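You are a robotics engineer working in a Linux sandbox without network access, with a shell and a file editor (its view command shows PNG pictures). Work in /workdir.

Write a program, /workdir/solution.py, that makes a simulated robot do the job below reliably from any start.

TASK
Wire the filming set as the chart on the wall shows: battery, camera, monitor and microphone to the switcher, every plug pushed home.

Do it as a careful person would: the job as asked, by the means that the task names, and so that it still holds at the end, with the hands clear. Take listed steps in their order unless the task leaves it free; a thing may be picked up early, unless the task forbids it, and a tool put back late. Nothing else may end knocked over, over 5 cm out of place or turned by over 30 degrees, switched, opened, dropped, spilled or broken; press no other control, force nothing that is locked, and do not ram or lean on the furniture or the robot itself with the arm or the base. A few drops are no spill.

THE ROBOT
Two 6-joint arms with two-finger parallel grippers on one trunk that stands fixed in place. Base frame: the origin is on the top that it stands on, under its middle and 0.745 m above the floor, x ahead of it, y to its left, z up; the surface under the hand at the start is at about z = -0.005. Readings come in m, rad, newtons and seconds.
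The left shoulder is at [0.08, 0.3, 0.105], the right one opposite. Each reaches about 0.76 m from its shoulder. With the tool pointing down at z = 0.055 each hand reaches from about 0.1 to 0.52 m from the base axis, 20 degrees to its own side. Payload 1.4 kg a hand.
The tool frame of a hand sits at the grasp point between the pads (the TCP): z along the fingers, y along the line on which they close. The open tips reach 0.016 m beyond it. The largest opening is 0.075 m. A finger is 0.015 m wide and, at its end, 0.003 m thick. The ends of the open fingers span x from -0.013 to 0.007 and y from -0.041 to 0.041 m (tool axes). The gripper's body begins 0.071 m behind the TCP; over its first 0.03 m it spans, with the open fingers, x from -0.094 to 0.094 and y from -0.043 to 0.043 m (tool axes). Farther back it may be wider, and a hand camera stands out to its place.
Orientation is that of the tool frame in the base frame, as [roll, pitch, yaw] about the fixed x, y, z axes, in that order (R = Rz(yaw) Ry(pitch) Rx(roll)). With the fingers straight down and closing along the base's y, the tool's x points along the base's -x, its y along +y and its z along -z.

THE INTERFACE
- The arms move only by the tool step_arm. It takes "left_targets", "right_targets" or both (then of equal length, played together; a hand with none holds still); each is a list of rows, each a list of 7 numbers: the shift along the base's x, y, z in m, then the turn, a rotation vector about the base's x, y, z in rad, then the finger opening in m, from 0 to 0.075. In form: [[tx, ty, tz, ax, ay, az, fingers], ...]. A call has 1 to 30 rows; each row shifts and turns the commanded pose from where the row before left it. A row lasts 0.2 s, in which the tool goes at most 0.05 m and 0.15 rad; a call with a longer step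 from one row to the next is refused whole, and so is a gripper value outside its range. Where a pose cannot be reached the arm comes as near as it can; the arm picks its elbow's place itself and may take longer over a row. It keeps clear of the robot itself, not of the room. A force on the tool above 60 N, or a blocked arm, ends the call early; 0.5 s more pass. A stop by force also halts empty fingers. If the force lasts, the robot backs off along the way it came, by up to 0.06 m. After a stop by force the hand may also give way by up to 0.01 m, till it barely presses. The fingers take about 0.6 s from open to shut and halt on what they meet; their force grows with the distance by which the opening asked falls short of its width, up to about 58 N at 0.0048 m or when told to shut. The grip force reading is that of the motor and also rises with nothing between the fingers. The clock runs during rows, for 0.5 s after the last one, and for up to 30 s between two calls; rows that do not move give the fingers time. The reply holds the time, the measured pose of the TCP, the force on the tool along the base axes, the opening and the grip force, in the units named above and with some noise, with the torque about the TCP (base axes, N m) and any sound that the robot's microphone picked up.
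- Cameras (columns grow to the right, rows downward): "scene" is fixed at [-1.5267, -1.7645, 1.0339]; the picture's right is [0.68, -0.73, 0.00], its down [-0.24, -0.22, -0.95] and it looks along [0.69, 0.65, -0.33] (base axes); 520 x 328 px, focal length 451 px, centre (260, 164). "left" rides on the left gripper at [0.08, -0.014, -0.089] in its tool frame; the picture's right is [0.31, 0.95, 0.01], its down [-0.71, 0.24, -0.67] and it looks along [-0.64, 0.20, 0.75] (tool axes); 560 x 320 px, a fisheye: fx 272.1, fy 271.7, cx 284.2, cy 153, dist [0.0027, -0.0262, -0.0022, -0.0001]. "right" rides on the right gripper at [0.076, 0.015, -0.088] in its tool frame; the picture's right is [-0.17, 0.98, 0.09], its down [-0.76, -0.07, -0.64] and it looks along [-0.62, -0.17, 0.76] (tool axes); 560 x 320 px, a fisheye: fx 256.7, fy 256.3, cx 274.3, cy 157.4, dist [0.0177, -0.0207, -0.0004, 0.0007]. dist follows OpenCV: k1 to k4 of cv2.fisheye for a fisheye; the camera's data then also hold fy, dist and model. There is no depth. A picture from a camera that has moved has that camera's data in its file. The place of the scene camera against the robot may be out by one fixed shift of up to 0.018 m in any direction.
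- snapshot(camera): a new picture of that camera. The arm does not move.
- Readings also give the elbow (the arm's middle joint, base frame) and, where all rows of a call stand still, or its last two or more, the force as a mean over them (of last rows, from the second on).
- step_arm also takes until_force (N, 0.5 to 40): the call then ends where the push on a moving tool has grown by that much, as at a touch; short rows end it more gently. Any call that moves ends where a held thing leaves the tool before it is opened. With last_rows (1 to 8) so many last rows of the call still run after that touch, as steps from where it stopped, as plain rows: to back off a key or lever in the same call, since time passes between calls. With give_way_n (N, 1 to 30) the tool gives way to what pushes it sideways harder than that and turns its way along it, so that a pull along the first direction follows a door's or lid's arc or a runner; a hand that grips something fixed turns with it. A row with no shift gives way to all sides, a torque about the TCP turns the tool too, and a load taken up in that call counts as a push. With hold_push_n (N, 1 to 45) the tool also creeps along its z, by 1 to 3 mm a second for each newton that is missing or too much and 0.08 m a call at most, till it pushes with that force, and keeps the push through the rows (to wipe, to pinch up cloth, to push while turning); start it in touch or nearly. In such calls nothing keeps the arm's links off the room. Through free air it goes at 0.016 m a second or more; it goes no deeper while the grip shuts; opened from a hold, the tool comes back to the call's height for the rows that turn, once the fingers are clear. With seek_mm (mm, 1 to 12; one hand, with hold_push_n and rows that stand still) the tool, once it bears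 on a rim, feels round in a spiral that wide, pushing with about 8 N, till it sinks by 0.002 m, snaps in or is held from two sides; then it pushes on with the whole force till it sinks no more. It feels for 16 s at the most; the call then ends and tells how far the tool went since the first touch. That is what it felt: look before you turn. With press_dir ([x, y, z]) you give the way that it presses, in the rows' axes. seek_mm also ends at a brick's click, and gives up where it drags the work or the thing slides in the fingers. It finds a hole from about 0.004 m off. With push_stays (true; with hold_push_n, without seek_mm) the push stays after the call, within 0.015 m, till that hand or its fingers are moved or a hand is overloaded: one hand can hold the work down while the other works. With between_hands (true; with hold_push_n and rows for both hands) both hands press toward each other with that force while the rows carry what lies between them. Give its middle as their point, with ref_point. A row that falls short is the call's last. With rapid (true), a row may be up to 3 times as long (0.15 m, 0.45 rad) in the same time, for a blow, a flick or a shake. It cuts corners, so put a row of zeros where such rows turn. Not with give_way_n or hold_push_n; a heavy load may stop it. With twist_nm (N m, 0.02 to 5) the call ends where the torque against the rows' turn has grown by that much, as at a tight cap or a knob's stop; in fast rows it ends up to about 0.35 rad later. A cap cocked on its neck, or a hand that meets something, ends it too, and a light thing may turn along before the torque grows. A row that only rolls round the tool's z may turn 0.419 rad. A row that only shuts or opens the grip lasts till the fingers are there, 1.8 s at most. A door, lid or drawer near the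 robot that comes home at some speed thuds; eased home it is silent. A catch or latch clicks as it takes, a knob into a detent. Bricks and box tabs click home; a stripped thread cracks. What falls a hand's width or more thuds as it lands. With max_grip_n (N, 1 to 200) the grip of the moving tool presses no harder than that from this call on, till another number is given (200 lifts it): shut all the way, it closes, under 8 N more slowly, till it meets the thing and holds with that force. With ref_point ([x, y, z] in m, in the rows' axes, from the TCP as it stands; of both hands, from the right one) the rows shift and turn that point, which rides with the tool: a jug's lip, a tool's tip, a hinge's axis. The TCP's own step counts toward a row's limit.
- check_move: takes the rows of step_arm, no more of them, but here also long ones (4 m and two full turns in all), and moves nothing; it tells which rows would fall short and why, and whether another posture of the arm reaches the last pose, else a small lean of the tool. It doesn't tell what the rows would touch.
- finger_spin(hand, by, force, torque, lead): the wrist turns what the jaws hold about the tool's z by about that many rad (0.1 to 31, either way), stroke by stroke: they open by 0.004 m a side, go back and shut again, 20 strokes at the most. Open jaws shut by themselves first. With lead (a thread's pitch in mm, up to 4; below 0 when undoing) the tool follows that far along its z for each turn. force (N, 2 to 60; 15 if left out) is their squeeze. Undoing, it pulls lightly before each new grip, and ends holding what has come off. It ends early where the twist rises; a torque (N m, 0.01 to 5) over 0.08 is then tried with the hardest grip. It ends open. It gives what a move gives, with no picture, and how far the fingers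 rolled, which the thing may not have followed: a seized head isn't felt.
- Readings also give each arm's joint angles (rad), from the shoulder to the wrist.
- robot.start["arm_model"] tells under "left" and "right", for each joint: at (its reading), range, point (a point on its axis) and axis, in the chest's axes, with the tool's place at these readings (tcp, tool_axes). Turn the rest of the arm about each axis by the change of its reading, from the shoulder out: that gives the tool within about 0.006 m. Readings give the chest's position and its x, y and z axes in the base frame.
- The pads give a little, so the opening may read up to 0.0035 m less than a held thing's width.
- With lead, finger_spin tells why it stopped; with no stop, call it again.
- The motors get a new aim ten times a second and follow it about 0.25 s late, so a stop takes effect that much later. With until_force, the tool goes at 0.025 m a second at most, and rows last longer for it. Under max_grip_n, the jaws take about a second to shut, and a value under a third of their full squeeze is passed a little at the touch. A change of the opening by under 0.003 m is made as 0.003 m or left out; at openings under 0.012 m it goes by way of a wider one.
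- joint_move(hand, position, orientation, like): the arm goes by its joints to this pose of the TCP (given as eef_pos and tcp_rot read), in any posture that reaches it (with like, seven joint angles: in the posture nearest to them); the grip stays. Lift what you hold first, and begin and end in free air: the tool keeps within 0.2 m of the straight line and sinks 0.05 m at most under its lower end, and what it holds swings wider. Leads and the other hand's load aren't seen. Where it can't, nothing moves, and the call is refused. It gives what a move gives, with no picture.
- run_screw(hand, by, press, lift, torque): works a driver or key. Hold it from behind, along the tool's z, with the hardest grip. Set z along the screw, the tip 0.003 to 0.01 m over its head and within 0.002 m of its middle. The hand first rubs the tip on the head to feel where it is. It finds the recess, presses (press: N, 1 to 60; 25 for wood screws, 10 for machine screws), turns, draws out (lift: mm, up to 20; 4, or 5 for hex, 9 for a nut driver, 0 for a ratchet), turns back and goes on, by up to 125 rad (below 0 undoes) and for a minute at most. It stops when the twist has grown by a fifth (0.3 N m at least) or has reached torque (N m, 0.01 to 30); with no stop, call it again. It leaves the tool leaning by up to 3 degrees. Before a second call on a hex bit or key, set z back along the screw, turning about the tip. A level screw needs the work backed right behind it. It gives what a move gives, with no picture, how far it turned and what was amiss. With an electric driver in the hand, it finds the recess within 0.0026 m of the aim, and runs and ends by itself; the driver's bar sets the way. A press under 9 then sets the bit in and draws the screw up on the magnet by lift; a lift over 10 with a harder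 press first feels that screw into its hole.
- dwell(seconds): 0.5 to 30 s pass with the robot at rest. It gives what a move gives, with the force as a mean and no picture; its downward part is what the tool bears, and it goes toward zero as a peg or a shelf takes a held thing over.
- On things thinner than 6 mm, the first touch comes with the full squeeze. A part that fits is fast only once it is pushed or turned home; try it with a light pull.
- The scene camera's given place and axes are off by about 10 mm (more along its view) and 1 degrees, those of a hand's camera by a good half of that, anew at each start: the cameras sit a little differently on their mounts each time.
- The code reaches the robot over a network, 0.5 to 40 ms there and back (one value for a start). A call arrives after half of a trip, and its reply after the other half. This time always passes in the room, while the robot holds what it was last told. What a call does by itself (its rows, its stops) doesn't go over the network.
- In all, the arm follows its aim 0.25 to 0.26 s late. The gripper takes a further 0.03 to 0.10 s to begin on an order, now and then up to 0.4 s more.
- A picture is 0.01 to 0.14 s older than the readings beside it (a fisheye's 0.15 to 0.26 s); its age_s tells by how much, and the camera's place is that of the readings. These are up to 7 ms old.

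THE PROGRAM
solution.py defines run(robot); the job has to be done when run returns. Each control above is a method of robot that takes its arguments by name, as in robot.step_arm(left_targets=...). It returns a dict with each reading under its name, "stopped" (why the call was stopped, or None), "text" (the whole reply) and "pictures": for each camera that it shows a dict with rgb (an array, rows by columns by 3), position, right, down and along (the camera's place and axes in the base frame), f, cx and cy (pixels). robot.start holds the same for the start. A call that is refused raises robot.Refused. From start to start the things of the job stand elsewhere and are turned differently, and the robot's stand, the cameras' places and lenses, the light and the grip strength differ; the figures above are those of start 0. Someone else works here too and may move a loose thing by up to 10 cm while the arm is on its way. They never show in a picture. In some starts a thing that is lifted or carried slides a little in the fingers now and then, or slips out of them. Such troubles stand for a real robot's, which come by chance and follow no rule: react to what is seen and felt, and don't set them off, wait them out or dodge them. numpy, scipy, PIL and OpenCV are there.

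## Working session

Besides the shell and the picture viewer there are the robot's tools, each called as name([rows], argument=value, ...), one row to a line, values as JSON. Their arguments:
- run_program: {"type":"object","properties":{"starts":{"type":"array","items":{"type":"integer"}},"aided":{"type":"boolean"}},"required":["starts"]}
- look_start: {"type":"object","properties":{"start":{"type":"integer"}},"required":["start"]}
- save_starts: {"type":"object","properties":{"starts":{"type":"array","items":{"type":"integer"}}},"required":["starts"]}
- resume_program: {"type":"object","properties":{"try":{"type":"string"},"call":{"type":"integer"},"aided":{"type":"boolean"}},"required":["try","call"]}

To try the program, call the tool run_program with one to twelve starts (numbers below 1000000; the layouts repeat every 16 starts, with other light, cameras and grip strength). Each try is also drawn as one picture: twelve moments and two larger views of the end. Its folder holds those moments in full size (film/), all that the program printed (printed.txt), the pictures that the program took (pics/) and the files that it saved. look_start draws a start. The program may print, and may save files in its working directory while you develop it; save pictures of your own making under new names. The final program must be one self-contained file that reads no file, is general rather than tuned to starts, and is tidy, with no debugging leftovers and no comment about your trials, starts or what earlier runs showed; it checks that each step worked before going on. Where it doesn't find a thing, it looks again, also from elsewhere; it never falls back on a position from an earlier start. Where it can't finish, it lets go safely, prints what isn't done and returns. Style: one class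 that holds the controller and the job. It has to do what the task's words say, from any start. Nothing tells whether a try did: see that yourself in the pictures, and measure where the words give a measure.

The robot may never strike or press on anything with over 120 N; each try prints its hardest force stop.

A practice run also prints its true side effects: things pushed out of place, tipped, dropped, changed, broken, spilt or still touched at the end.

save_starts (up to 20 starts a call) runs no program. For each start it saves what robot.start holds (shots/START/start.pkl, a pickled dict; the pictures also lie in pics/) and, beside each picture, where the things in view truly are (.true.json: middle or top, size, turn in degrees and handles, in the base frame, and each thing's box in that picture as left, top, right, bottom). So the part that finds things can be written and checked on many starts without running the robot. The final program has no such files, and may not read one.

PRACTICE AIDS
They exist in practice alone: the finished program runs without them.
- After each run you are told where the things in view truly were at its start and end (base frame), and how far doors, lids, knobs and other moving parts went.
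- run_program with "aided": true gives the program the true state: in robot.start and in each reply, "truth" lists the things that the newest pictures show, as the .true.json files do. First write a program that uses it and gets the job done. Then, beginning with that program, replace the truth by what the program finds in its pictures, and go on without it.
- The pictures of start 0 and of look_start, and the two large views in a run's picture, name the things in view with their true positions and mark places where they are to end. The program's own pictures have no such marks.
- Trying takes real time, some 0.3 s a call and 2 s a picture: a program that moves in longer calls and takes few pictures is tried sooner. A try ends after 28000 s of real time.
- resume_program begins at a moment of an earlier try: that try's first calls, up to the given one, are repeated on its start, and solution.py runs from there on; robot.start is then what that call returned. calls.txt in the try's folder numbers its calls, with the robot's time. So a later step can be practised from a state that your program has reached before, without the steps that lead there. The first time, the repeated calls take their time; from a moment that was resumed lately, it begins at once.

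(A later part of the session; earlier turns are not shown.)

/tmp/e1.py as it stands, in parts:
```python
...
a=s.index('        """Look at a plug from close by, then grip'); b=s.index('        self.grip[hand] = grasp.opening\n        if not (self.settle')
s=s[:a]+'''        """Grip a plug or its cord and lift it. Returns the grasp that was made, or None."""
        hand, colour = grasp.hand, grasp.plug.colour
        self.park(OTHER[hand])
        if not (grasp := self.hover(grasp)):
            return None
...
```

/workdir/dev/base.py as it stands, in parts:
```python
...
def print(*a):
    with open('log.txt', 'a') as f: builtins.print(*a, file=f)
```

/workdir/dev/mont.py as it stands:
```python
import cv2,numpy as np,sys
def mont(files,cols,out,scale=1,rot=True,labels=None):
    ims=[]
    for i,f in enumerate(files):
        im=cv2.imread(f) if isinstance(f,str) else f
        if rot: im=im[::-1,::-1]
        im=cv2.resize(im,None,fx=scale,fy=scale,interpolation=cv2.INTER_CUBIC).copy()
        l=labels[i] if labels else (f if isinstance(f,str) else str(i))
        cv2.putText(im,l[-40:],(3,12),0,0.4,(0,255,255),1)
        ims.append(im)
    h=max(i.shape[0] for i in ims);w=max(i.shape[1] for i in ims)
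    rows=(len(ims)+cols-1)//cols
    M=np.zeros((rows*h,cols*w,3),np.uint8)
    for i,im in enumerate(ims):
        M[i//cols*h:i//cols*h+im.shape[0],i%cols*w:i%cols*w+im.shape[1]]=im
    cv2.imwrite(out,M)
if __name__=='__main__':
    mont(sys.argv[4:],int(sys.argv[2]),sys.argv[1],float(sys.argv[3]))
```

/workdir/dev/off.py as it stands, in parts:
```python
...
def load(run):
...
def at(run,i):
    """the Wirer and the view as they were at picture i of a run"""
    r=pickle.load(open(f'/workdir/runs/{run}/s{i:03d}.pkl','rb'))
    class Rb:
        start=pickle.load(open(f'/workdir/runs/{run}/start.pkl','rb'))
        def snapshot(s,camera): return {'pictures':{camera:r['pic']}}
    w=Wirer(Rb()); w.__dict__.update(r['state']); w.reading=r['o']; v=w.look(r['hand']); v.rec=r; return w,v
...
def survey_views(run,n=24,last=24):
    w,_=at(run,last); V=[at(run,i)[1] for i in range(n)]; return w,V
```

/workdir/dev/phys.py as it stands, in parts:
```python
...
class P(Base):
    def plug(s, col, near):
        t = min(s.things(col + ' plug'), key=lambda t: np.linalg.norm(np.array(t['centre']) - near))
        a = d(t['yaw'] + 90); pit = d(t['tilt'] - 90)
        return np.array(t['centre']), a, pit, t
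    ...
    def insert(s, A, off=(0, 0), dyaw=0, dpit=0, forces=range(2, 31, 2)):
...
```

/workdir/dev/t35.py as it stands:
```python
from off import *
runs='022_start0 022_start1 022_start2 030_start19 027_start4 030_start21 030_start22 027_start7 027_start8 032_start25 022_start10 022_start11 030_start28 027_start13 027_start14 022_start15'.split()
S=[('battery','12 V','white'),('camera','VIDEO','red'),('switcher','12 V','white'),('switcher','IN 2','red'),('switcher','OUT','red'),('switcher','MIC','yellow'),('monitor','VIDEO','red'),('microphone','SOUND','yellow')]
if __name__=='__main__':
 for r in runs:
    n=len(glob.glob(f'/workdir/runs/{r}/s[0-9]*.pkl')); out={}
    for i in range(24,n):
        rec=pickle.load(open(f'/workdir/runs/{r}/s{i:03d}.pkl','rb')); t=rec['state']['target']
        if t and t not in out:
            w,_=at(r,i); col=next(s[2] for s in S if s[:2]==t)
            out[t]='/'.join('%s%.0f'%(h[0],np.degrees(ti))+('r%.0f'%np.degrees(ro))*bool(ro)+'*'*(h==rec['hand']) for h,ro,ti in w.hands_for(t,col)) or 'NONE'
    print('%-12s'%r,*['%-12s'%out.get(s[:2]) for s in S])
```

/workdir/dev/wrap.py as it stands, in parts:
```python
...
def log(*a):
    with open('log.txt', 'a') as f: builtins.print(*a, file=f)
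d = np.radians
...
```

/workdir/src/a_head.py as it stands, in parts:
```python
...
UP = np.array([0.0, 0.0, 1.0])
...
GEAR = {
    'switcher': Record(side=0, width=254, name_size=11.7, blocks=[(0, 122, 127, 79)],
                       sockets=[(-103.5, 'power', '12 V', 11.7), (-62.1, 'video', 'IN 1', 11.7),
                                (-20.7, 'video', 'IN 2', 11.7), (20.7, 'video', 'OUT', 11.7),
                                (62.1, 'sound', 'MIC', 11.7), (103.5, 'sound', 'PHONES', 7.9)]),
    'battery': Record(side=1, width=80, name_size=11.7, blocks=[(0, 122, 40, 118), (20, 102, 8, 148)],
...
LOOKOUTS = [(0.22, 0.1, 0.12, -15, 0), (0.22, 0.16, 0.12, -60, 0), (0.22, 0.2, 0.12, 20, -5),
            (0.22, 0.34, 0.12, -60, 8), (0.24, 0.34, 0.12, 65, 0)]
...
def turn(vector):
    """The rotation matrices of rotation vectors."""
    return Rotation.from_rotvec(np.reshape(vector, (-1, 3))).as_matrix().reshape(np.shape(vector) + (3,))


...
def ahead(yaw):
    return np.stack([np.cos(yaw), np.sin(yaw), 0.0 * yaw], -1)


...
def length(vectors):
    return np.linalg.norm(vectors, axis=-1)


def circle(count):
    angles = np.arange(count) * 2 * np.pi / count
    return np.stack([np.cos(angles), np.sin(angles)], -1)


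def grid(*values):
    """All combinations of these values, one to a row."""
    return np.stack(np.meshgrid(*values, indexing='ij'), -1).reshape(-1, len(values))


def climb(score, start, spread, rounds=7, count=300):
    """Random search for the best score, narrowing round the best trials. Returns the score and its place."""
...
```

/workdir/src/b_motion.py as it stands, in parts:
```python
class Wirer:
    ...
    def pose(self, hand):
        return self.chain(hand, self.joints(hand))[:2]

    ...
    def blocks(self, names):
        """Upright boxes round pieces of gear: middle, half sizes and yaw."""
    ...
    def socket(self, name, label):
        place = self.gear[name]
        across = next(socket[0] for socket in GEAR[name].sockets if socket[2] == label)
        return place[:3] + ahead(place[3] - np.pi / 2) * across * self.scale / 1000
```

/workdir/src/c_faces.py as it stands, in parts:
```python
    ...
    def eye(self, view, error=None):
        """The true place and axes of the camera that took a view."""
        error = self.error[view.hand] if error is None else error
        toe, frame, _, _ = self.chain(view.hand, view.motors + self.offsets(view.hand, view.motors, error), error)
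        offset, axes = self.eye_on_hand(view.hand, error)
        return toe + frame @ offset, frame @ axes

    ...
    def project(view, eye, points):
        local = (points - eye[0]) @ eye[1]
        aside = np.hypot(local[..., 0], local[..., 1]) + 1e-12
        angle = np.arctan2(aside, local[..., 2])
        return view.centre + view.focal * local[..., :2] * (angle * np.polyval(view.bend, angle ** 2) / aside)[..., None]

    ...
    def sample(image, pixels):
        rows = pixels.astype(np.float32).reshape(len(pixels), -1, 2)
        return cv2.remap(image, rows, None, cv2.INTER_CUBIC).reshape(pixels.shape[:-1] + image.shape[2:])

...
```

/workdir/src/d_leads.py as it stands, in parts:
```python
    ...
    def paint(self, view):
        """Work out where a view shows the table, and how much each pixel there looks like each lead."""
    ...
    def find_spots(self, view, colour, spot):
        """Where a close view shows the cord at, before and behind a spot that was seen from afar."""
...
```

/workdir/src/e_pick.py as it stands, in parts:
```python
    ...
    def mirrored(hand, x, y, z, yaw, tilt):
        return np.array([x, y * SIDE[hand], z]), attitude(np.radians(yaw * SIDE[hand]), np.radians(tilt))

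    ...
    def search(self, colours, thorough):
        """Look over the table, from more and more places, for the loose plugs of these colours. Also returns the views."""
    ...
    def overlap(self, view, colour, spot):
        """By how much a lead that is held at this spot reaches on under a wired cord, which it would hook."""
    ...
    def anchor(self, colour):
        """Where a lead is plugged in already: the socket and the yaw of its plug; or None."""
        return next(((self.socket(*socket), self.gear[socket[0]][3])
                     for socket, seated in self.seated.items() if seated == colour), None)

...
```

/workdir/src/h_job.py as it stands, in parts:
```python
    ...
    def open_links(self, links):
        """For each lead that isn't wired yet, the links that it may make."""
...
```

```bash
cd /workdir && cat dev/t30.py; cat > dev/top.py <<'E'
from off import *
from mont import mont
def ortho(w,views,res=0.002,X=(0.06,0.52),Y=(-0.5,0.52)):
    xs=np.arange(X[1],X[0],-res); ys=np.arange(Y[1],Y[0],-res)
    P=np.stack(list(np.meshgrid(xs,ys,indexing='ij'))+[np.full((len(xs),len(ys)),w.table+0.003)],-1)
    best=np.zeros(P.shape[:2]); img=np.zeros(P.shape,np.float32)
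    for v in views:
        w.paint(v); e=w.eye(v); px=w.project(v,e,P); q=w.sample(v.bare,px).clip(0)>0.9
        q=q*(e[0][2]-w.table)/length(P-e[0])**3
        c=w.sample(v.rgb,px)/np.median(v.rgb[v.bare>0],0)*110
        img=np.where((q>best)[...,None],c,img); best=np.maximum(q,best)
    img=img.clip(0,255).astype(np.uint8)[...,::-1].copy()
    to=lambda p: (int((Y[1]-p[1])/res),int((X[1]-p[0])/res))
    for n in w.gear:
        b=np.array(w.blocks([n])[0]); c=b[:3]+np.array([[-1,-1,0],[1,-1,0],[1,1,0],[-1,1,0]])*b[3:6]@turn(-UP*b[6])
        cv2.polylines(img,[np.array([to(p) for p in c])],True,(0,200,0),1)
        for s in GEAR[n].sockets: cv2.circle(img,to(w.socket(n,s[2])),2,(0,255,0),-1)
    return img,to
if __name__=='__main__':
    from t35 import runs
    I=[]; R=runs[int(sys.argv[1]):int(sys.argv[2])]
    for r in R:
        w,V=survey_views(r,10,23); I.append(ortho(w,V)[0])
    mont(I,3,'/workdir/view/a.png',1.0,labels=R)
E
cd dev && OMP_NUM_THREADS=1 python top.py 0 16
```

```text
"""t30.py RUN first last [colour] : choices at a search made of these pictures"""
import sys; sys.path.insert(0,'/workdir/dev')
from off import *
links=[((n,GEAR[n].sockets[0][2]),('switcher',l)) for n,l in dict(battery='12 V',camera='IN 2',monitor='OUT',microphone='MIC').items()]
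def replay(run,a,b,col=None,n=4):
    w,_=at(run,b); V=[at(run,i)[1] for i in range(a,b+1)]; it=iter(V); leads=w.open_links(links); leads={c:leads[c] for c in leads if (c==col if col else w.anchor(c))} or leads
    blank=at(run,a)[1]; blank.rgb=blank.rgb*0
    w.look_from=lambda h,p: next(it,blank); t=time.time(); P,U=w.search(leads,b-a>8); U=[u for u in U if u is not blank]; t1=time.time()
    print(run,a,b,' '.join('%s%s%.2f/%d%s'%(p.colour[0],np.round(p.place[:3]*[1e3,1e3,57.3]).astype(int),p.score,len(p.cord),'?'*(not p.seen)) for p in sum(P.values(),[])))
    C=[c for k in leads for l in leads[k] for c in w.choices(U,P[k],l)]
    for c in list({(c.plug.colour,c.kind,c.socket,c.on_cord):c for c in sorted(C,key=lambda c:-c.cost)}.values()).__class__(sorted({(c.plug.colour,c.kind,c.socket,c.on_cord):c for c in sorted(C,key=lambda c:-c.cost)}.values(),key=lambda c:c.cost))[:n]:
        print('  ',c.plug.colour,c.kind,c.socket[0][:3],c.hand,np.round(c.spot*[1e3,1e3,57.3,100]).astype(int),np.round(np.degrees(c.way)).astype(int),*[np.round(g[0][:2]*1e3).astype(int) for g in c.goals],'cl%.2f c%.1f'%(c.clutter,c.cost))
    print('   time %.0f %.0f'%(t1-t,time.time()-t1)); return w,P,U,C
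if __name__=='__main__':
    for x in eval(sys.argv[1]): replay(*x)
```

View /workdir/view/a.png

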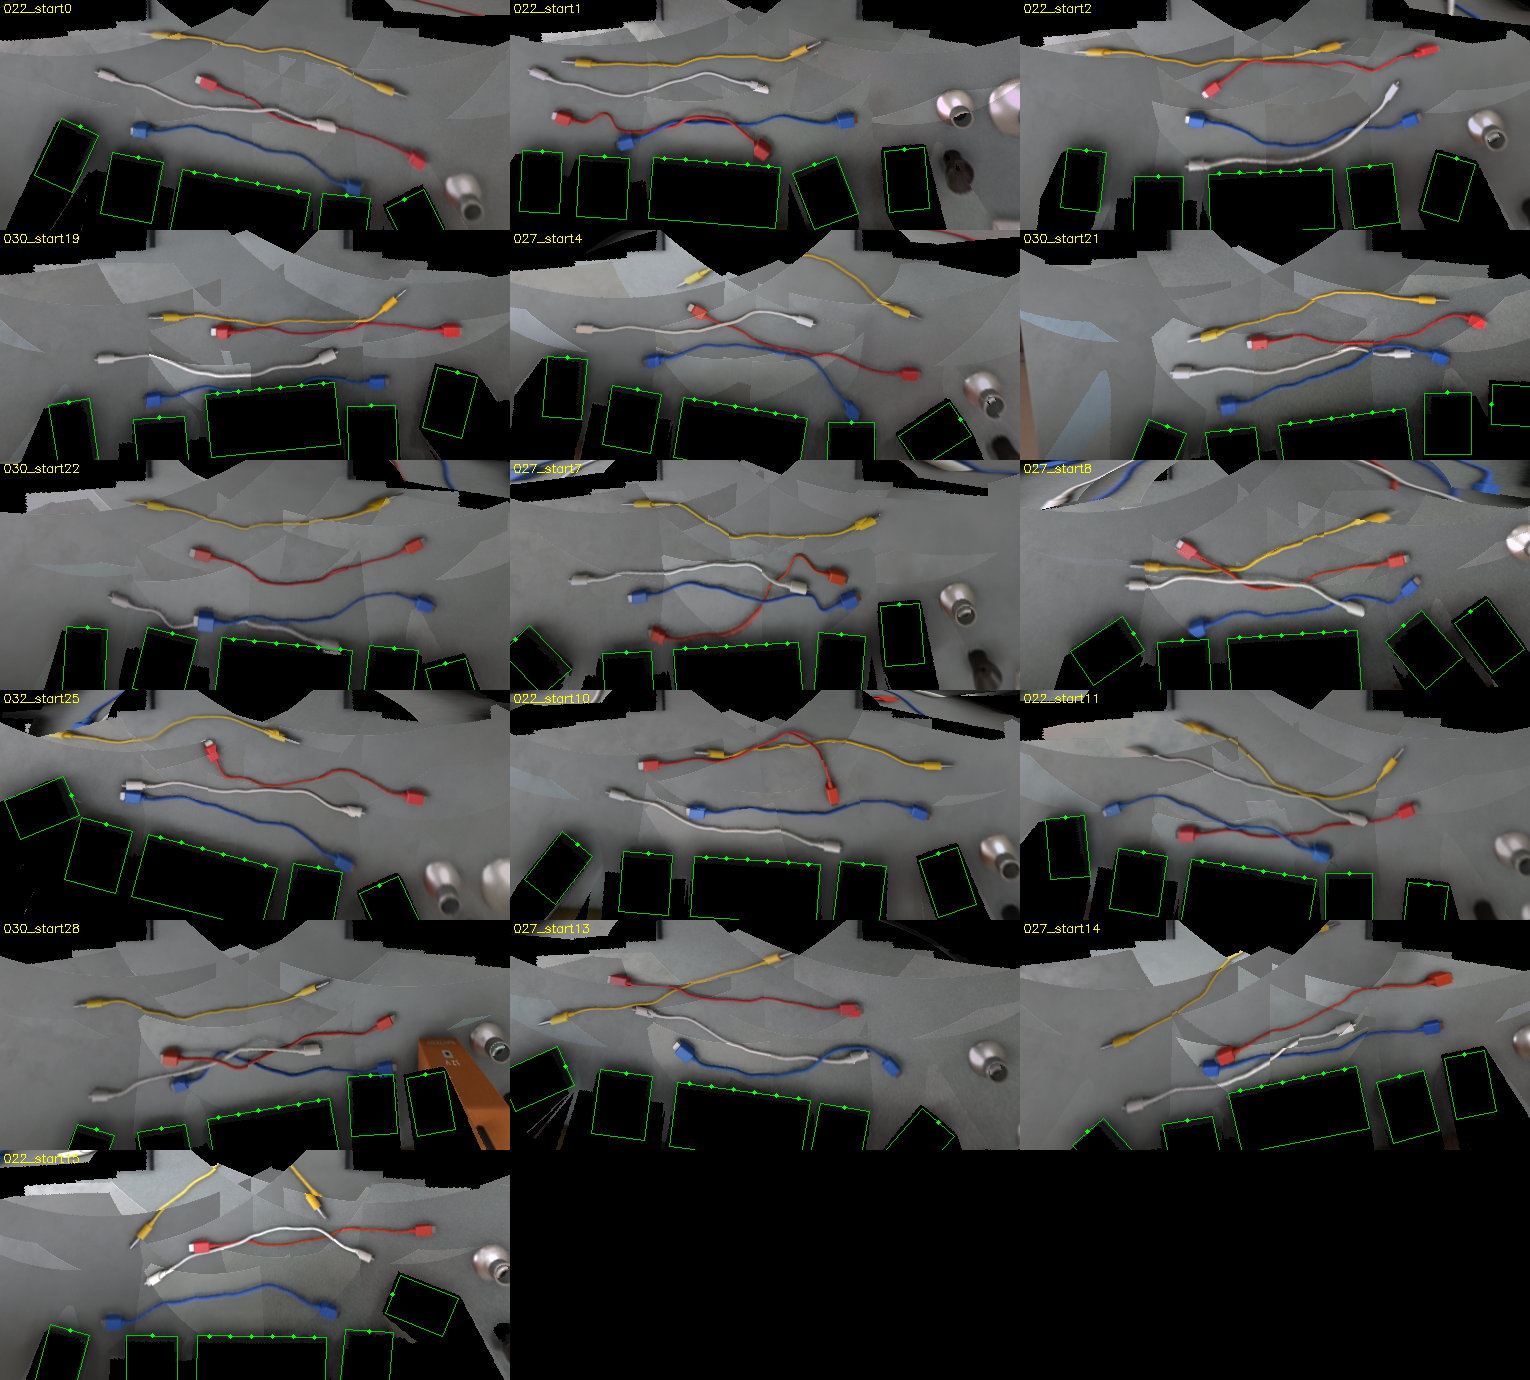

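```bash
cd /workdir/dev && export OMP_NUM_THREADS=1; for r in ../runs/03[023]_*; do echo -n "$(basename $r | sed 's/_start/:/') a$(grep -c '^DO call' $r/log.txt) f$(grep -c 'take False' $r/log.txt) c$(grep -c '^DO call.*cord' $r/log.txt) | "; done; echo; cat > t41.py <<'E'
from off import *
w,v=at('033_start29',93); spot=np.array([.350,.170,d(82),0.04]); S=w.find_spots(v,'white',spot); print(S*[1e3,1e3,57.3,100]); print([w.overlap(v,'white',s) for s in S], w.eye(v)[0])
print([ (t['name'],np.round(t['centre'],3)) for t in v.rec['truth'] if 'white plug' in t['name'] or 'blue plug' in t['name']])
E
python t41.py; python t30.py "[('033_start41',77,82,'red',10),('033_start45',40,49,None,10)]"
```

```text
030:19 a12 f0 c3 | 030:21 a11 f0 c1 | 030:22 a14 f3 c4 | 030:25 a29 f0 c11 | 030:28 a17 f2 c6 | 032:16 a16 f1 c2 | 032:17 a11 f0 c2 | 032:18 a19 f2 c9 | 032:20 a14 f0 c3 | 032:23 a15 f2 c5 | 032:24 a22 f1 c7 | 032:25 a17 f1 c5 | 032:26 a11 f0 c1 | 032:27 a17 f5 c3 | 032:29 a21 f4 c5 | 032:30 a3 f0 c2 | 032:31 a10 f0 c0 | 033:29 a37 f7 c12 | 033:30 a11 f1 c2 | 033:34 a17 f0 c5 | 033:37 a27 f19 c6 | 033:41 a26 f4 c9 | 033:43 a16 f2 c3 | 033:45 a29 f22 c5 | 033:46 a12 f0 c4 | 
[[348.02 170.28  90.01   4.  ]
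 [346.63 160.38  82.01   5.  ]
 [344.74 150.54  74.01   6.  ]]
[np.float64(0.0), np.float64(0.0), np.float64(0.08600000000000001)] [0.35 0.26 0.17]
[('white plug', array([ 0.35,  0.2 , -0.  ])), ('white plug', array([ 0.27, -0.23, -0.  ])), ('blue plug', array([0.43, 0.17, 0.04])), ('blue plug', array([ 0.4 , -0.01,  0.04]))]
033_start41 77 82 r[188 -86 224]1.01/39 r[269 332  76]1.00/39
   red lay mon left [188 -86 224   0] [ 0 32] [290  40] cl0.00 c16.2
   red plug swi left [269 332  76   0] [ 0 37] cl0.00 c16.5
   red lay mon right [220 -63 212   4] [180   3] [ 240 -266] cl0.00 c17.4
   red lay swi left [269 332  76   0] [0 3] [320 320] cl0.00 c18.9
   red lay swi left [264 292  84   4] [180   3] [298 287] cl0.00 c20.3
   red haul mon left [188 -86 224   0] [0 3] [294 -80] cl0.00 c20.9
   red haul mon right [220 -63 212   4] [180  32] [318 -64] cl0.00 c22.2
   red haul swi left [269 332  76   0] [0 3] [197 253] cl0.00 c27.0
   red haul swi left [230 220  68  12] [180   3] [125 116] cl0.00 c28.3
   time 1 1
033_start45 40 49 w[ 248 -225  259]0.96/39 r[ 183 -261 -102]1.03/39 r[239 179  87]0.99/39 y[141  30 111]1.01/39 y[ 252 -391  -72]1.01/39
   yellow plug mic right [ 252 -391  -72    0] [ 0 37] cl0.29 c11.5
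   white plug swi left [ 248 -225  259    0] [ 0 37] cl0.10 c13.2
   red lay mon right [ 183 -261 -102    0] [180   3] [ 290 -300] cl0.01 c14.5
   yellow lay mic right [ 252 -391  -72    0] [ 0 32] [ 290 -320] cl0.29 c15.5
   yellow lay mic right [ 240 -353  -72    4] [ 0 32] [ 268 -286] cl0.01 c15.6
   red lay mon left [ 191 -222 -102    4] [ 0 32] [ 277 -262] cl0.24 c15.7
   yellow plug swi right [141  30 111   0] [ 0 37] cl0.00 c15.7
   red plug swi right [239 179  87   0] [ 0 37] cl0.25 c16.2
   white lay swi right [ 248 -225  259    0] [0 3] [ 290 -220] cl0.10 c16.8
   white lay swi right [ 259 -186  251    4] [180   3] [ 274 -224] cl0.00 c17.5
   time 13 5
```

```bash
cd /workdir && sed -n 1,75p src/c_faces.py; grep -n "    def " src/c_faces.py src/d_wall.py; cat dev/ed.py
```

```text
    # ---------------------------------------------------------------- cameras

    @staticmethod
    def camera_axes(picture):
        return Rotation.from_matrix(np.stack([picture['right'], picture['down'], picture['along']], 1)).as_matrix()

    def mount(self, hand):
        """Where a camera is said to sit on its hand."""
        picture, (toe, frame) = self.robot.start['pictures'][hand], self.pose(hand)
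        return (picture['position'] - toe) @ frame, frame.T @ self.camera_axes(picture)

    def look(self, hand):
        picture = self.listen(self.robot.snapshot(camera=hand))['pictures'][hand]
        offset, axes = self.mounts[hand]
        frame = self.camera_axes(picture) @ axes.T
        rgb = cv2.GaussianBlur(np.asarray(picture['rgb'], np.float32), (0, 0), 0.5)
        return Record(hand=hand, rgb=rgb, grey=rgb.min(2), opening=self.reading[hand + '_opening'],
                      motors=self.posture(hand, picture['position'] - frame @ offset, frame, NO_ERROR),
                      focal=np.array([picture['f'], picture['fy']]), centre=np.array([picture['cx'], picture['cy']]),
                      bend=np.r_[picture['dist'][::-1], 1], marks={}, paints={}, others={},
                      other_arm=self.balls(OTHER[hand], self.joints(OTHER[hand]), self.grip[OTHER[hand]]))

    def eye(self, view, error=None):
        """The true place and axes of the camera that took a view."""
        error = self.error[view.hand] if error is None else error
        toe, frame, _, _ = self.chain(view.hand, view.motors + self.offsets(view.hand, view.motors, error), error)
        offset, axes = self.eye_on_hand(view.hand, error)
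        return toe + frame @ offset, frame @ axes

    def eye_on_hand(self, hand, error=None):
        error = self.error[hand] if error is None else error
        return self.mounts[hand][0] + error[9:12], turn(error[6:9]) @ self.mounts[hand][1]

    @staticmethod
    def project(view, eye, points):
        local = (points - eye[0]) @ eye[1]
        aside = np.hypot(local[..., 0], local[..., 1]) + 1e-12
        angle = np.arctan2(aside, local[..., 2])
        return view.centre + view.focal * local[..., :2] * (angle * np.polyval(view.bend, angle ** 2) / aside)[..., None]

    @staticmethod
    def rays(view, eye, pixels):
        flat = (pixels - view.centre) / view.focal
        angle = radius = length(flat) + 1e-12
        for _ in range(8):
            angle = np.minimum(radius / np.polyval(view.bend, angle ** 2), 1.6)
        return np.concatenate([flat * (np.sin(angle) / radius)[..., None], np.cos(angle)[..., None]], -1) @ eye[1].T

    @staticmethod
    def sample(image, pixels):
        rows = pixels.astype(np.float32).reshape(len(pixels), -1, 2)
        return cv2.remap(image, rows, None, cv2.INTER_CUBIC).reshape(pixels.shape[:-1] + image.shape[2:])

    # ---------------------------------------------------------------- finding the gear by its printed faces

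    @staticmethod
    def draw_text(sheet, text, x, y, size, ink):
        """Write text centred on (x, y), all in mm. Returns where each letter begins and ends."""
        x -= size * sum(LETTER_WIDTH[letter] for letter in text) / 2
        stroke, spans = 0.135 * size, []
        for letter in text:
            width = LETTER_WIDTH[letter] * size
            if letter != ' ':
                rows, columns = np.nonzero(cv2.putText(np.zeros((200, 200), np.uint8), letter, (20, 170), 0, 5, 255))
                inner = width - stroke - size * (0.02 if letter in 'AVWYT' else 0.11)
                xs = x + width / 2 + (columns - (columns.min() + columns.max()) / 2) / max(np.ptp(columns), 1) * inner
                ys = y + (rows - (rows.min() + rows.max()) / 2) / np.ptp(rows) * (0.7 * size - stroke)
                for dot in zip(xs * DOTS, ys * DOTS):
                    cv2.circle(sheet, (int(dot[0]), int(dot[1])), int(stroke * DOTS / 2), ink, -1)
                spans.append((x, x + width))
            x += width
        return np.array(spans)

    def draw_face(self, name):
        """A drawing of a face, centred on its row of sockets, and its landmarks: x, y, half width, half height."""
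src/c_faces.py:4:    def camera_axes(picture):
src/c_faces.py:7:    def mount(self, hand):
src/c_faces.py:12:    def look(self, hand):
src/c_faces.py:23:    def eye(self, view, error=None):
src/c_faces.py:30:    def eye_on_hand(self, hand, error=None):
src/c_faces.py:35:    def project(view, eye, points):
src/c_faces.py:42:    def rays(view, eye, pixels):
src/c_faces.py:50:    def sample(image, pixels):
src/c_faces.py:57:    def draw_text(sheet, text, x, y, size, ink):
src/c_faces.py:74:    def draw_face(self, name):
src/c_faces.py:94:    def on_face(self, place, x, y, scale=None):
src/c_faces.py:99:    def match_marks(self, view, eye, name, place, reach):
src/c_faces.py:120:    def read_face(self, view, name, place):
src/c_faces.py:128:        def moved(change):
src/c_faces.py:132:        def misses(change):
src/c_faces.py:148:    def detail(image):
src/c_faces.py:153:    def search_faces(self, view, names):
src/c_faces.py:176:    def discover(self, views, names):
src/c_faces.py:192:    def find_toes(self, hand, views):
src/c_faces.py:210:    def calibrate(self, views):
src/c_faces.py:219:        def unpack(x):
src/c_faces.py:223:        def misses(x):
src/c_faces.py:240:    def track(self, view, name, place):
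src/d_wall.py:4:    def lettering(self, texts, left, top, right, bottom):
src/d_wall.py:11:    def read_chart(self, views):
src/d_wall.py:18:        def wall(place, wider, higher):
src/d_wall.py:23:        def match(place, back, yaw, wider, higher):
import glob,re
FILES=lambda: sorted(glob.glob('/workdir/src/*.py'))
def sub(*pairs,f=None):
    """replace unique strings in whichever src file holds them; warns and goes on"""
    for a,b in zip(pairs[::2],pairs[1::2]):
        hits=[(g,open(g).read()) for g in ([f] if f else FILES())]; n=sum(s.count(a) for _,s in hits)
        if n!=1: print('!! SUB',n,repr(a[:70])); continue
        for g,s in hits:
            if a in s: open(g,'w').write(s.replace(a,b))
def wrap(*pairs): sub(*pairs,f='/workdir/dev/wrap.py')
def method(name,text):
    """replace a whole method (with its decorator) in whichever src file holds it"""
    for f in FILES():
        s=open(f).read(); m=re.search(r'(    @\w+\n)?    def '+name+r'\(.*?(?=\n    (def |@|# ---)|\Z)',s,re.S)
        if m:
            open(f,'w').write(s[:m.start()]+text.strip('\n')+'\n'*bool(text)+s[m.end()+(not text):]); return
    print('!! METHOD',name)
```

```bash
cd /workdir/dev && export OMP_NUM_THREADS=1; cp -r ../src ../keep/src033; cat > t42.py <<'E'
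from top import *
def wires(self,views):
    points=grid(np.arange(0.1,0.5,0.004),np.arange(-0.52,0.52,0.004),self.table+np.arange(0.003,0.05,0.005)).reshape(100,-1,3)
    colours=sorted(set(self.seated.values())); shown=0; seen=0
    for view in views:
        paints=self.paint(view); eye=self.eye(view); pixels=self.project(view,eye,points)
        wide=[cv2.dilate(paints[c],np.ones((5,5))) for c in colours]
        weights=length(points-eye[0])**-2*(self.sample(cv2.erode(view.bare,np.ones((3,3))),pixels)>0.5)
        shown=shown+weights*np.array([self.sample(x,pixels) for x in wide]); seen=seen+weights
    return points[shown.max(0)>0.75*seen+1]
I=[];Lb=[]
for run,idx in [('033_start29',[89,90,91,92]),('033_start29',[89,90,91,92,93]),('033_start29',[89]),('033_start29',[89,90]),('033_start41',range(77,83)),('033_start41',[77,78]),('033_start45',[85]),('033_start45',[85,86]),('033_start45',range(87,97))]:
    idx=list(idx); w,_=at(run,idx[-1]); V=[at(run,i)[1] for i in idx]; img,to=ortho(w,V); t=time.time(); C=wires(w,V); print(len(C),'%.2f'%(time.time()-t),end=' | ')
    for p in C[np.argsort(C[:,2])]: cv2.circle(img,to(p),1,tuple(int(x) for x in cv2.applyColorMap(np.uint8([[(p[2]-w.table)/0.05*255]]),cv2.COLORMAP_JET)[0,0]),-1)
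    I.append(img[::-1,::-1].copy()); Lb.append(run+str(idx[0])+'-'+str(idx[-1]))
mont(I,3,'/workdir/view/a.png',1.0,labels=Lb)
E
python t42.py
```

```text
4137 0.10 | 3288 0.11 | 5543 0.02 | 5742 0.05 | 4604 0.13 | 5622 0.04 | 5539 0.03 | 5522 0.05 | 3617 0.24 | 
```

View /workdir/view/a.png

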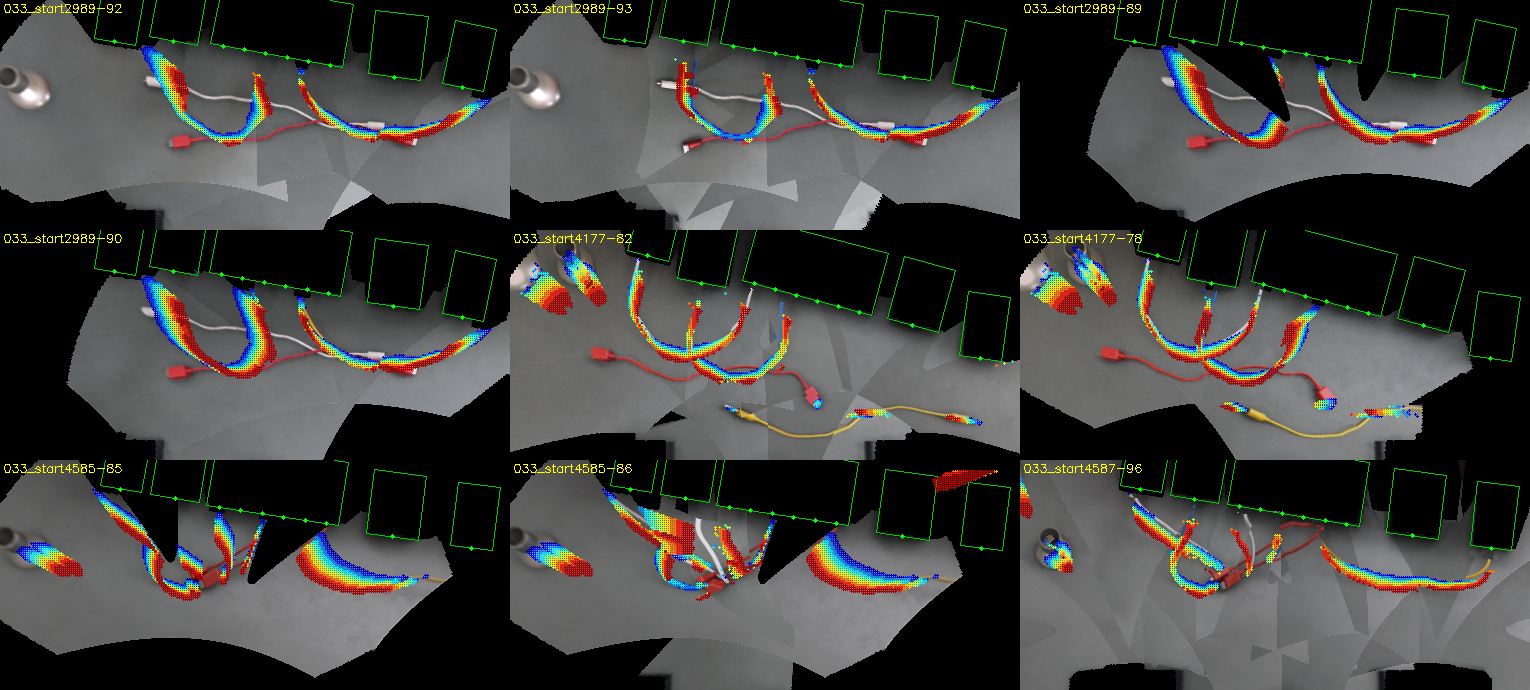

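```bash
cd /workdir/dev && export OMP_NUM_THREADS=1; cat > t42.py <<'E'
from top import *
LEAD_LENGTH=0.48
def loop(self, link):
    """The line along which a lead usually hangs between two sockets."""
    (first, second), share = (self.socket(*socket) for socket in link), np.linspace(0, 1, 61)[:, None]
    bulge = -3 * share * (1 - share) * (np.c_[1 - share, share] @ ahead(np.array([self.gear[name][3] for name, _ in link])))
    lines = first + (second - first) * share ** 2 * (3 - 2 * share) + np.multiply.outer(np.arange(0.02, 0.3, 0.004), bulge)
    ways = np.cumsum(length(np.diff(lines, axis=1, prepend=lines[:, :1])), 1)
    best = np.argmin(np.abs(ways[:, -1] - LEAD_LENGTH))
    flat = [np.interp(share * ways[best, -1], ways[best], lines[best, :, i]) for i in (0, 1)]
    return np.hstack([*flat, self.table + 0.003 + 0.038 * np.exp(-(3.5 * np.minimum(share, 1 - share)) ** 3)])
def find_loop(self, views, colour):
    usual = loop(self,[socket for socket in self.seated if self.seated[socket] == colour])
    angles = np.linspace(0, np.pi, len(usual))[:, None]
    waves, change = np.sin(angles) * np.sin(angles * np.arange(1, 8)), np.zeros(21)
    sights = [(view, self.eye(view), cv2.distanceTransform(np.uint8(self.paint(view)[colour] < 0.5), cv2.DIST_L2, 5)) for view in views]
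    def misses(change):
        line = usual + waves @ change.reshape(-1, 3)
        off = [self.sample(gaps, self.project(view, eye, line)) for view, eye, gaps in sights]
        return np.r_[np.ravel(off * seen), (length(np.diff(line, axis=0)) - LEAD_LENGTH / 60) / 0.002]
    return usual,waves,sights
def find2(self,views,colour):
    usual,waves,sights=find_loop(self,views,colour)
    spread=np.outer(1/np.arange(1,8)**0.7,[0.04,0.04,0.012]).ravel()
    def score(changes):
        lines=usual+waves@changes.reshape(len(changes),-1,3); total=0
        for view,eye,gaps in sights:
            gaps=view.gp
            total=total+self.sample(gaps,self.project(view,eye,lines[:,1::2])).mean(1)
        stretch=length(np.diff(lines,axis=1))*60/LEAD_LENGTH-1
        return -total/np.sqrt(len(views))-3*np.mean(stretch**2,1)-0.01*np.sum((changes/spread)**2,1)-100*np.maximum(self.table-lines[...,2],0).mean(1)
    for view,eye,gaps in sights: view.gp=np.float32((np.log1p(np.minimum(gaps,60)/2)-1.0)*view.bare)
    s,c=climb(score,np.zeros(21),spread,rounds=RO,count=150)
    return usual,usual+waves@c.reshape(-1,3),s
RO=int(sys.argv[1])
I=[];Lb=[]
for run,idx in [('033_start29',[89,90,91,92]),('033_start29',[89,90,91,92,93]),('033_start29',[89]),('033_start29',[89,90]),('033_start41',range(77,83)),('033_start41',[77,78]),('033_start45',[85]),('033_start45',[85,86]),('033_start45',range(87,97))]:
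    idx=list(idx); w,_=at(run,idx[-1]); V=[at(run,i)[1] for i in idx]; img,to=ortho(w,V)
    for c in set(w.seated.values()):
        t=time.time(); U,C,s=find2(w,V,c); print(c,'%.2f L%.0f t%.1f'%(s,1e3*length(np.diff(C,axis=0)).sum(),time.time()-t),np.round((C[5:31:5,2]-w.table)*1e3).astype(int),end=' | ')
        for p in U[::2]: cv2.circle(img,to(p),0,(0,0,0),-1)
        for p in C: cv2.circle(img,to(p),1,tuple(int(x) for x in cv2.applyColorMap(np.uint8([[np.clip((p[2]-w.table)/0.05*255,0,255)]]),cv2.COLORMAP_JET)[0,0]),-1)
    print(); I.append(img[::-1,::-1].copy()); Lb.append(run+' '+str(idx[0])+'-'+str(idx[-1]))
mont(I,3,'/workdir/view/a.png',1.0,labels=Lb)
E
python t42.py 60
```

```text
yellow 0.94 L454 t0.1 [40 34 24 14 11 10] | blue 0.87 L467 t0.1 [40 35 25 14  7  6] | 
yellow 0.76 L465 t0.1 [41 38 27 16 11  8] | blue 1.01 L465 t0.1 [40 33 21 10  2  0] | 
yellow 0.59 L473 t0.0 [40 34 23 11  2 -2] | blue 0.58 L473 t0.0 [39 35 26 15 11 12] | 
yellow 0.65 L464 t0.1 [40 33 22 14  8  0] | blue 0.47 L467 t0.1 [40 36 26 14  5  3] | 
blue 1.00 L478 t0.1 [41 35 21 11  4  0] | white 1.01 L482 t0.1 [41 36 25 14 11 12] | 
blue 0.72 L474 t0.1 [42 34 17  6 -2 -7] | white 0.93 L477 t0.1 [41 35 21  8  4  7] | 
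yellow 0.45 L478 t0.0 [41 37 26 14  7  8] | blue 0.28 L484 t0.0 [41 37 26 14  8 10] | white -0.32 L484 t0.0 [42 36 24 27 39 35] | 
yellow 0.36 L472 t0.1 [42 38 28 17  8  6] | blue 0.28 L472 t0.1 [42 40 28 12  6 10] | white -0.50 L428 t0.1 [41 32 15  4  5  7] | 
yellow 0.95 L472 t0.2 [41 36 23 11  5  5] | blue 0.40 L470 t0.2 [41 36 23 10  4  6] | white -1.09 L459 t0.2 [37 28 17 10  8  9] | 
```

View /workdir/view/a.png

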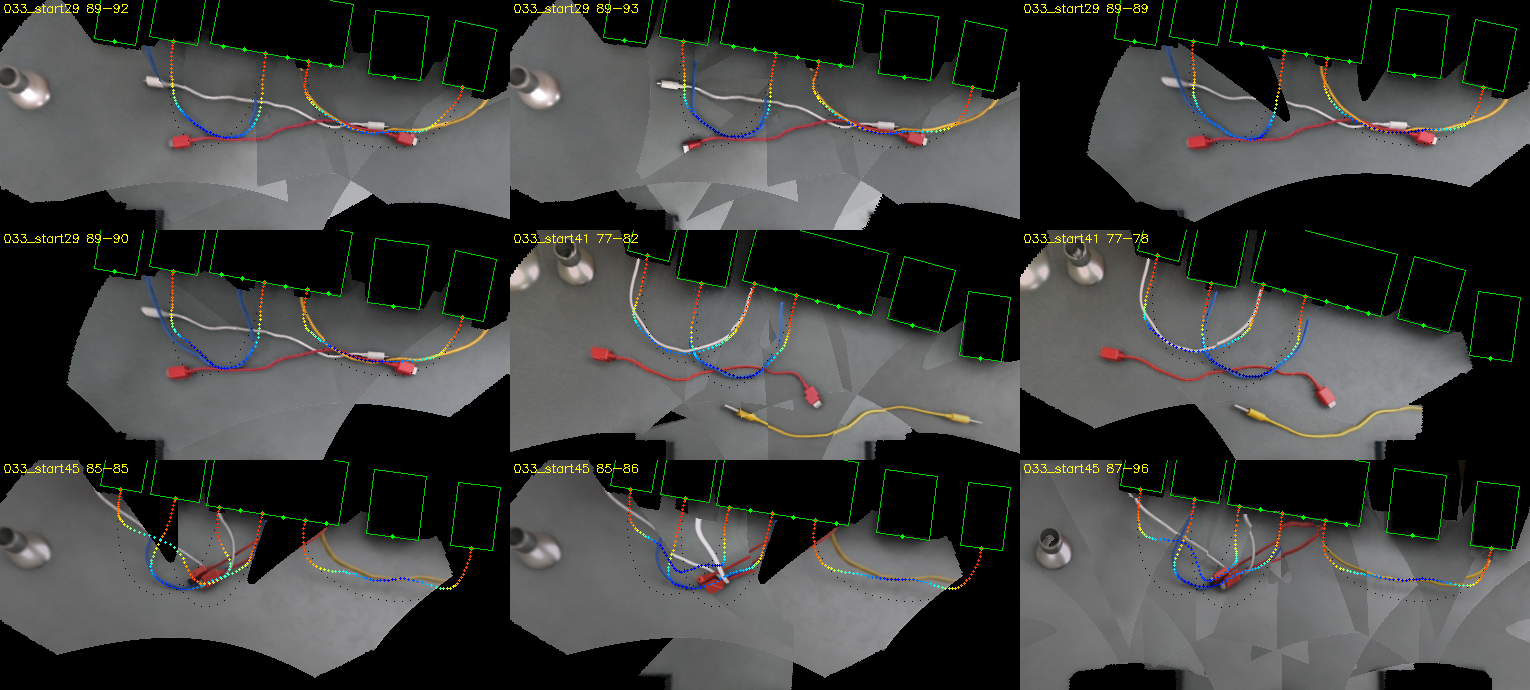

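```bash
cd /workdir/dev && export OMP_NUM_THREADS=1; cat > srch.py <<'E'
from off import *
import re,os
links=[((n,GEAR[n].sockets[0][2]),('switcher',l)) for n,l in dict(battery='12 V',camera='IN 2',monitor='OUT',microphone='MIC').items()]
def actions(run): return [int(x) for x in re.findall(r'DO call \d+ #(\d+)',open(f'/workdir/runs/{run}/log.txt').read())]
def redo(run,n,everything=False):
    """the search that ended just before picture n"""
    w,_=at(run,n-1); V=[]; seen=set()
    for i in range(n-1,n-11,-1):
        u,v=at(run,i); k=[j for j,p in enumerate(LOOKOUTS) if length(u.pose(v.hand)[0]-u.mirrored(v.hand,*p)[0])<0.02]
        if v.rec['tag']!='look_at' or not k or (v.hand,k[0]) in seen: break
        seen.add((v.hand,k[0])); V.insert(0,v)
    it=iter(V); leads=w.open_links(links); leads={c:leads[c] for c in leads if w.anchor(c) and not everything} or leads
    blank=at(run,n-1)[1]; blank.rgb=blank.rgb*0
    w.look_from=lambda h,p: next(it,blank); P,U=w.search(leads,False); return w,P,V,leads
E
cat > t43.py <<'E'
from srch import *
from top import ortho,mont
from t35 import runs
def dips(self,views,plug,others):
    way=np.vstack([plug.place,plug.cord]); behind=np.arange(0.03,way[-1,3],0.001)
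    line=np.stack([np.interp(behind,way[:,3],way[:,i]) for i in range(3)],-1)
    points=line[:,None]*[1,1,0]+(self.table+0.004)*UP+np.linspace(-0.007,0.007,15)[:,None]*ahead(line[:,None,2]+np.pi/2)
    near,own,oth=[],[],[]
    for view in views:
        paints,eye=self.paint(view),self.eye(view); pixels=self.project(view,eye,points)
        near.append(cv2.erode(self.sample(view.bare,pixels).min(1),np.ones((21,1)))[:,0]/length(points[:,7]-eye[0]))
        o=self.sample(paints[plug.colour],pixels).sum(1); own.append(o/(cv2.morphologyEx(o,cv2.MORPH_CLOSE,np.ones((31,1)))[:,0]+0.3)); oth.append([self.sample(paints[c],pixels).max(1) for c in others])
    b=np.argmax(near,0); i=np.arange(len(b)); return line,np.array(own)[b,i],np.array(oth)[b,:,i].T,b
I=[];Lb=[]
for r in runs[int(sys.argv[1]):int(sys.argv[2])]:
    w,P,V,leads=redo(r,actions(r)[0]); D={}
    for c in P:
        if P[c]:
            p=max(P[c],key=lambda p:len(p.cord)); O=[k for k in P if k!=c]
            if len(p.cord)<3: continue
            line,own,oth,b=dips(w,V,p,O)
            for k,o in zip(O,oth):
                T=np.vstack([np.vstack([q.place,q.cord]) for q in P[k]]+[np.zeros((1,4))]); m=(o>0.5)&(length(line[:,None,:2]-T[:,:2]).min(1)<0.015)
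                if m.any(): j=np.argmin(np.where(m,own,9)); D[c,k]=own[j],line[j],b[j]
    print(r,len(V),[(c[0],[len(p.cord) for p in P[c]]) for c in P])
    for (c,k),(x,p,b) in D.items():
        y=D.get((k,c),[9])[0]
        if x<y:
            u=w.project(V[b],w.eye(V[b]),np.r_[p[:2],w.table+.004]); I.append(cv2.getRectSubPix(V[b].rgb.astype(np.uint8)[...,::-1].copy(),(50,36),tuple(u))[::-1,::-1].copy()); Lb.append('%s %s%.2f %s%.2f'%(r.split('start')[1],c[0],x,k[0],y))
pickle.dump((I,Lb),open('/tmp/x%s.pkl'%sys.argv[1],'wb'))
E
python t43.py 0 8 & python t43.py 8 16; wait; python -c "
import pickle;from mont import mont
a,b=[pickle.load(open('/tmp/x%d.pkl'%i,'rb')) for i in (0,8)]; mont(a[0]+b[0],8,'/workdir/view/a.png',3.8,labels=a[1]+b[1])"
```

```text
027_start8 1 [('w', [23, 36]), ('r', [15, 19]), ('b', [13, 18]), ('y', [39, 38])]
032_start25 2 [('w', [39, 39]), ('r', [39, 39]), ('b', [39, 39]), ('y', [16, 6])]
022_start10 4 [('w', [39, 39]), ('r', [39, 39]), ('b', [39, 39]), ('y', [38, 39])]
022_start11 4 [('w', [39, 39]), ('r', [38, 37]), ('b', [39, 39]), ('y', [39, 39])]
030_start28 2 [('w', [38, 38]), ('r', [38, 38]), ('b', [35, 31]), ('y', [39, 39])]
027_start13 6 [('w', [39, 39]), ('r', [39, 39]), ('b', [39, 39]), ('y', [39, 39])]
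027_start14 4 [('w', [39, 39]), ('r', [39, 39]), ('b', [38, 39]), ('y', [39, 39])]
022_start15 5 [('w', [39, 39]), ('r', [38, 38]), ('b', [38, 38]), ('y', [39, 39])]
022_start0 2 [('w', [18]), ('r', [3]), ('b', [27]), ('y', [20])]
022_start1 6 [('w', [39, 39]), ('r', [39, 39]), ('b', [39, 39]), ('y', [39, 39])]
022_start2 4 [('w', [39, 39]), ('r', [39, 39]), ('b', [38, 38]), ('y', [39, 39])]
030_start19 1 [('w', [12, 21]), ('r', [39, 39]), ('b', [9, 2]), ('y', [39, 39])]
027_start4 2 [('w', [39, 39]), ('r', [39, 39]), ('b', [39, 39]), ('y', [3, 20])]
030_start21 4 [('w', [38, 38]), ('r', [39, 39]), ('b', [39, 39]), ('y', [39, 39])]
030_start22 10 [('w', [8, 29]), ('r', [39, 39]), ('b', [39, 39]), ('y', [39, 39])]
027_start7 4 [('w', [39, 39]), ('r', [39, 39]), ('b', [39, 38]), ('y', [39, 39])]
```

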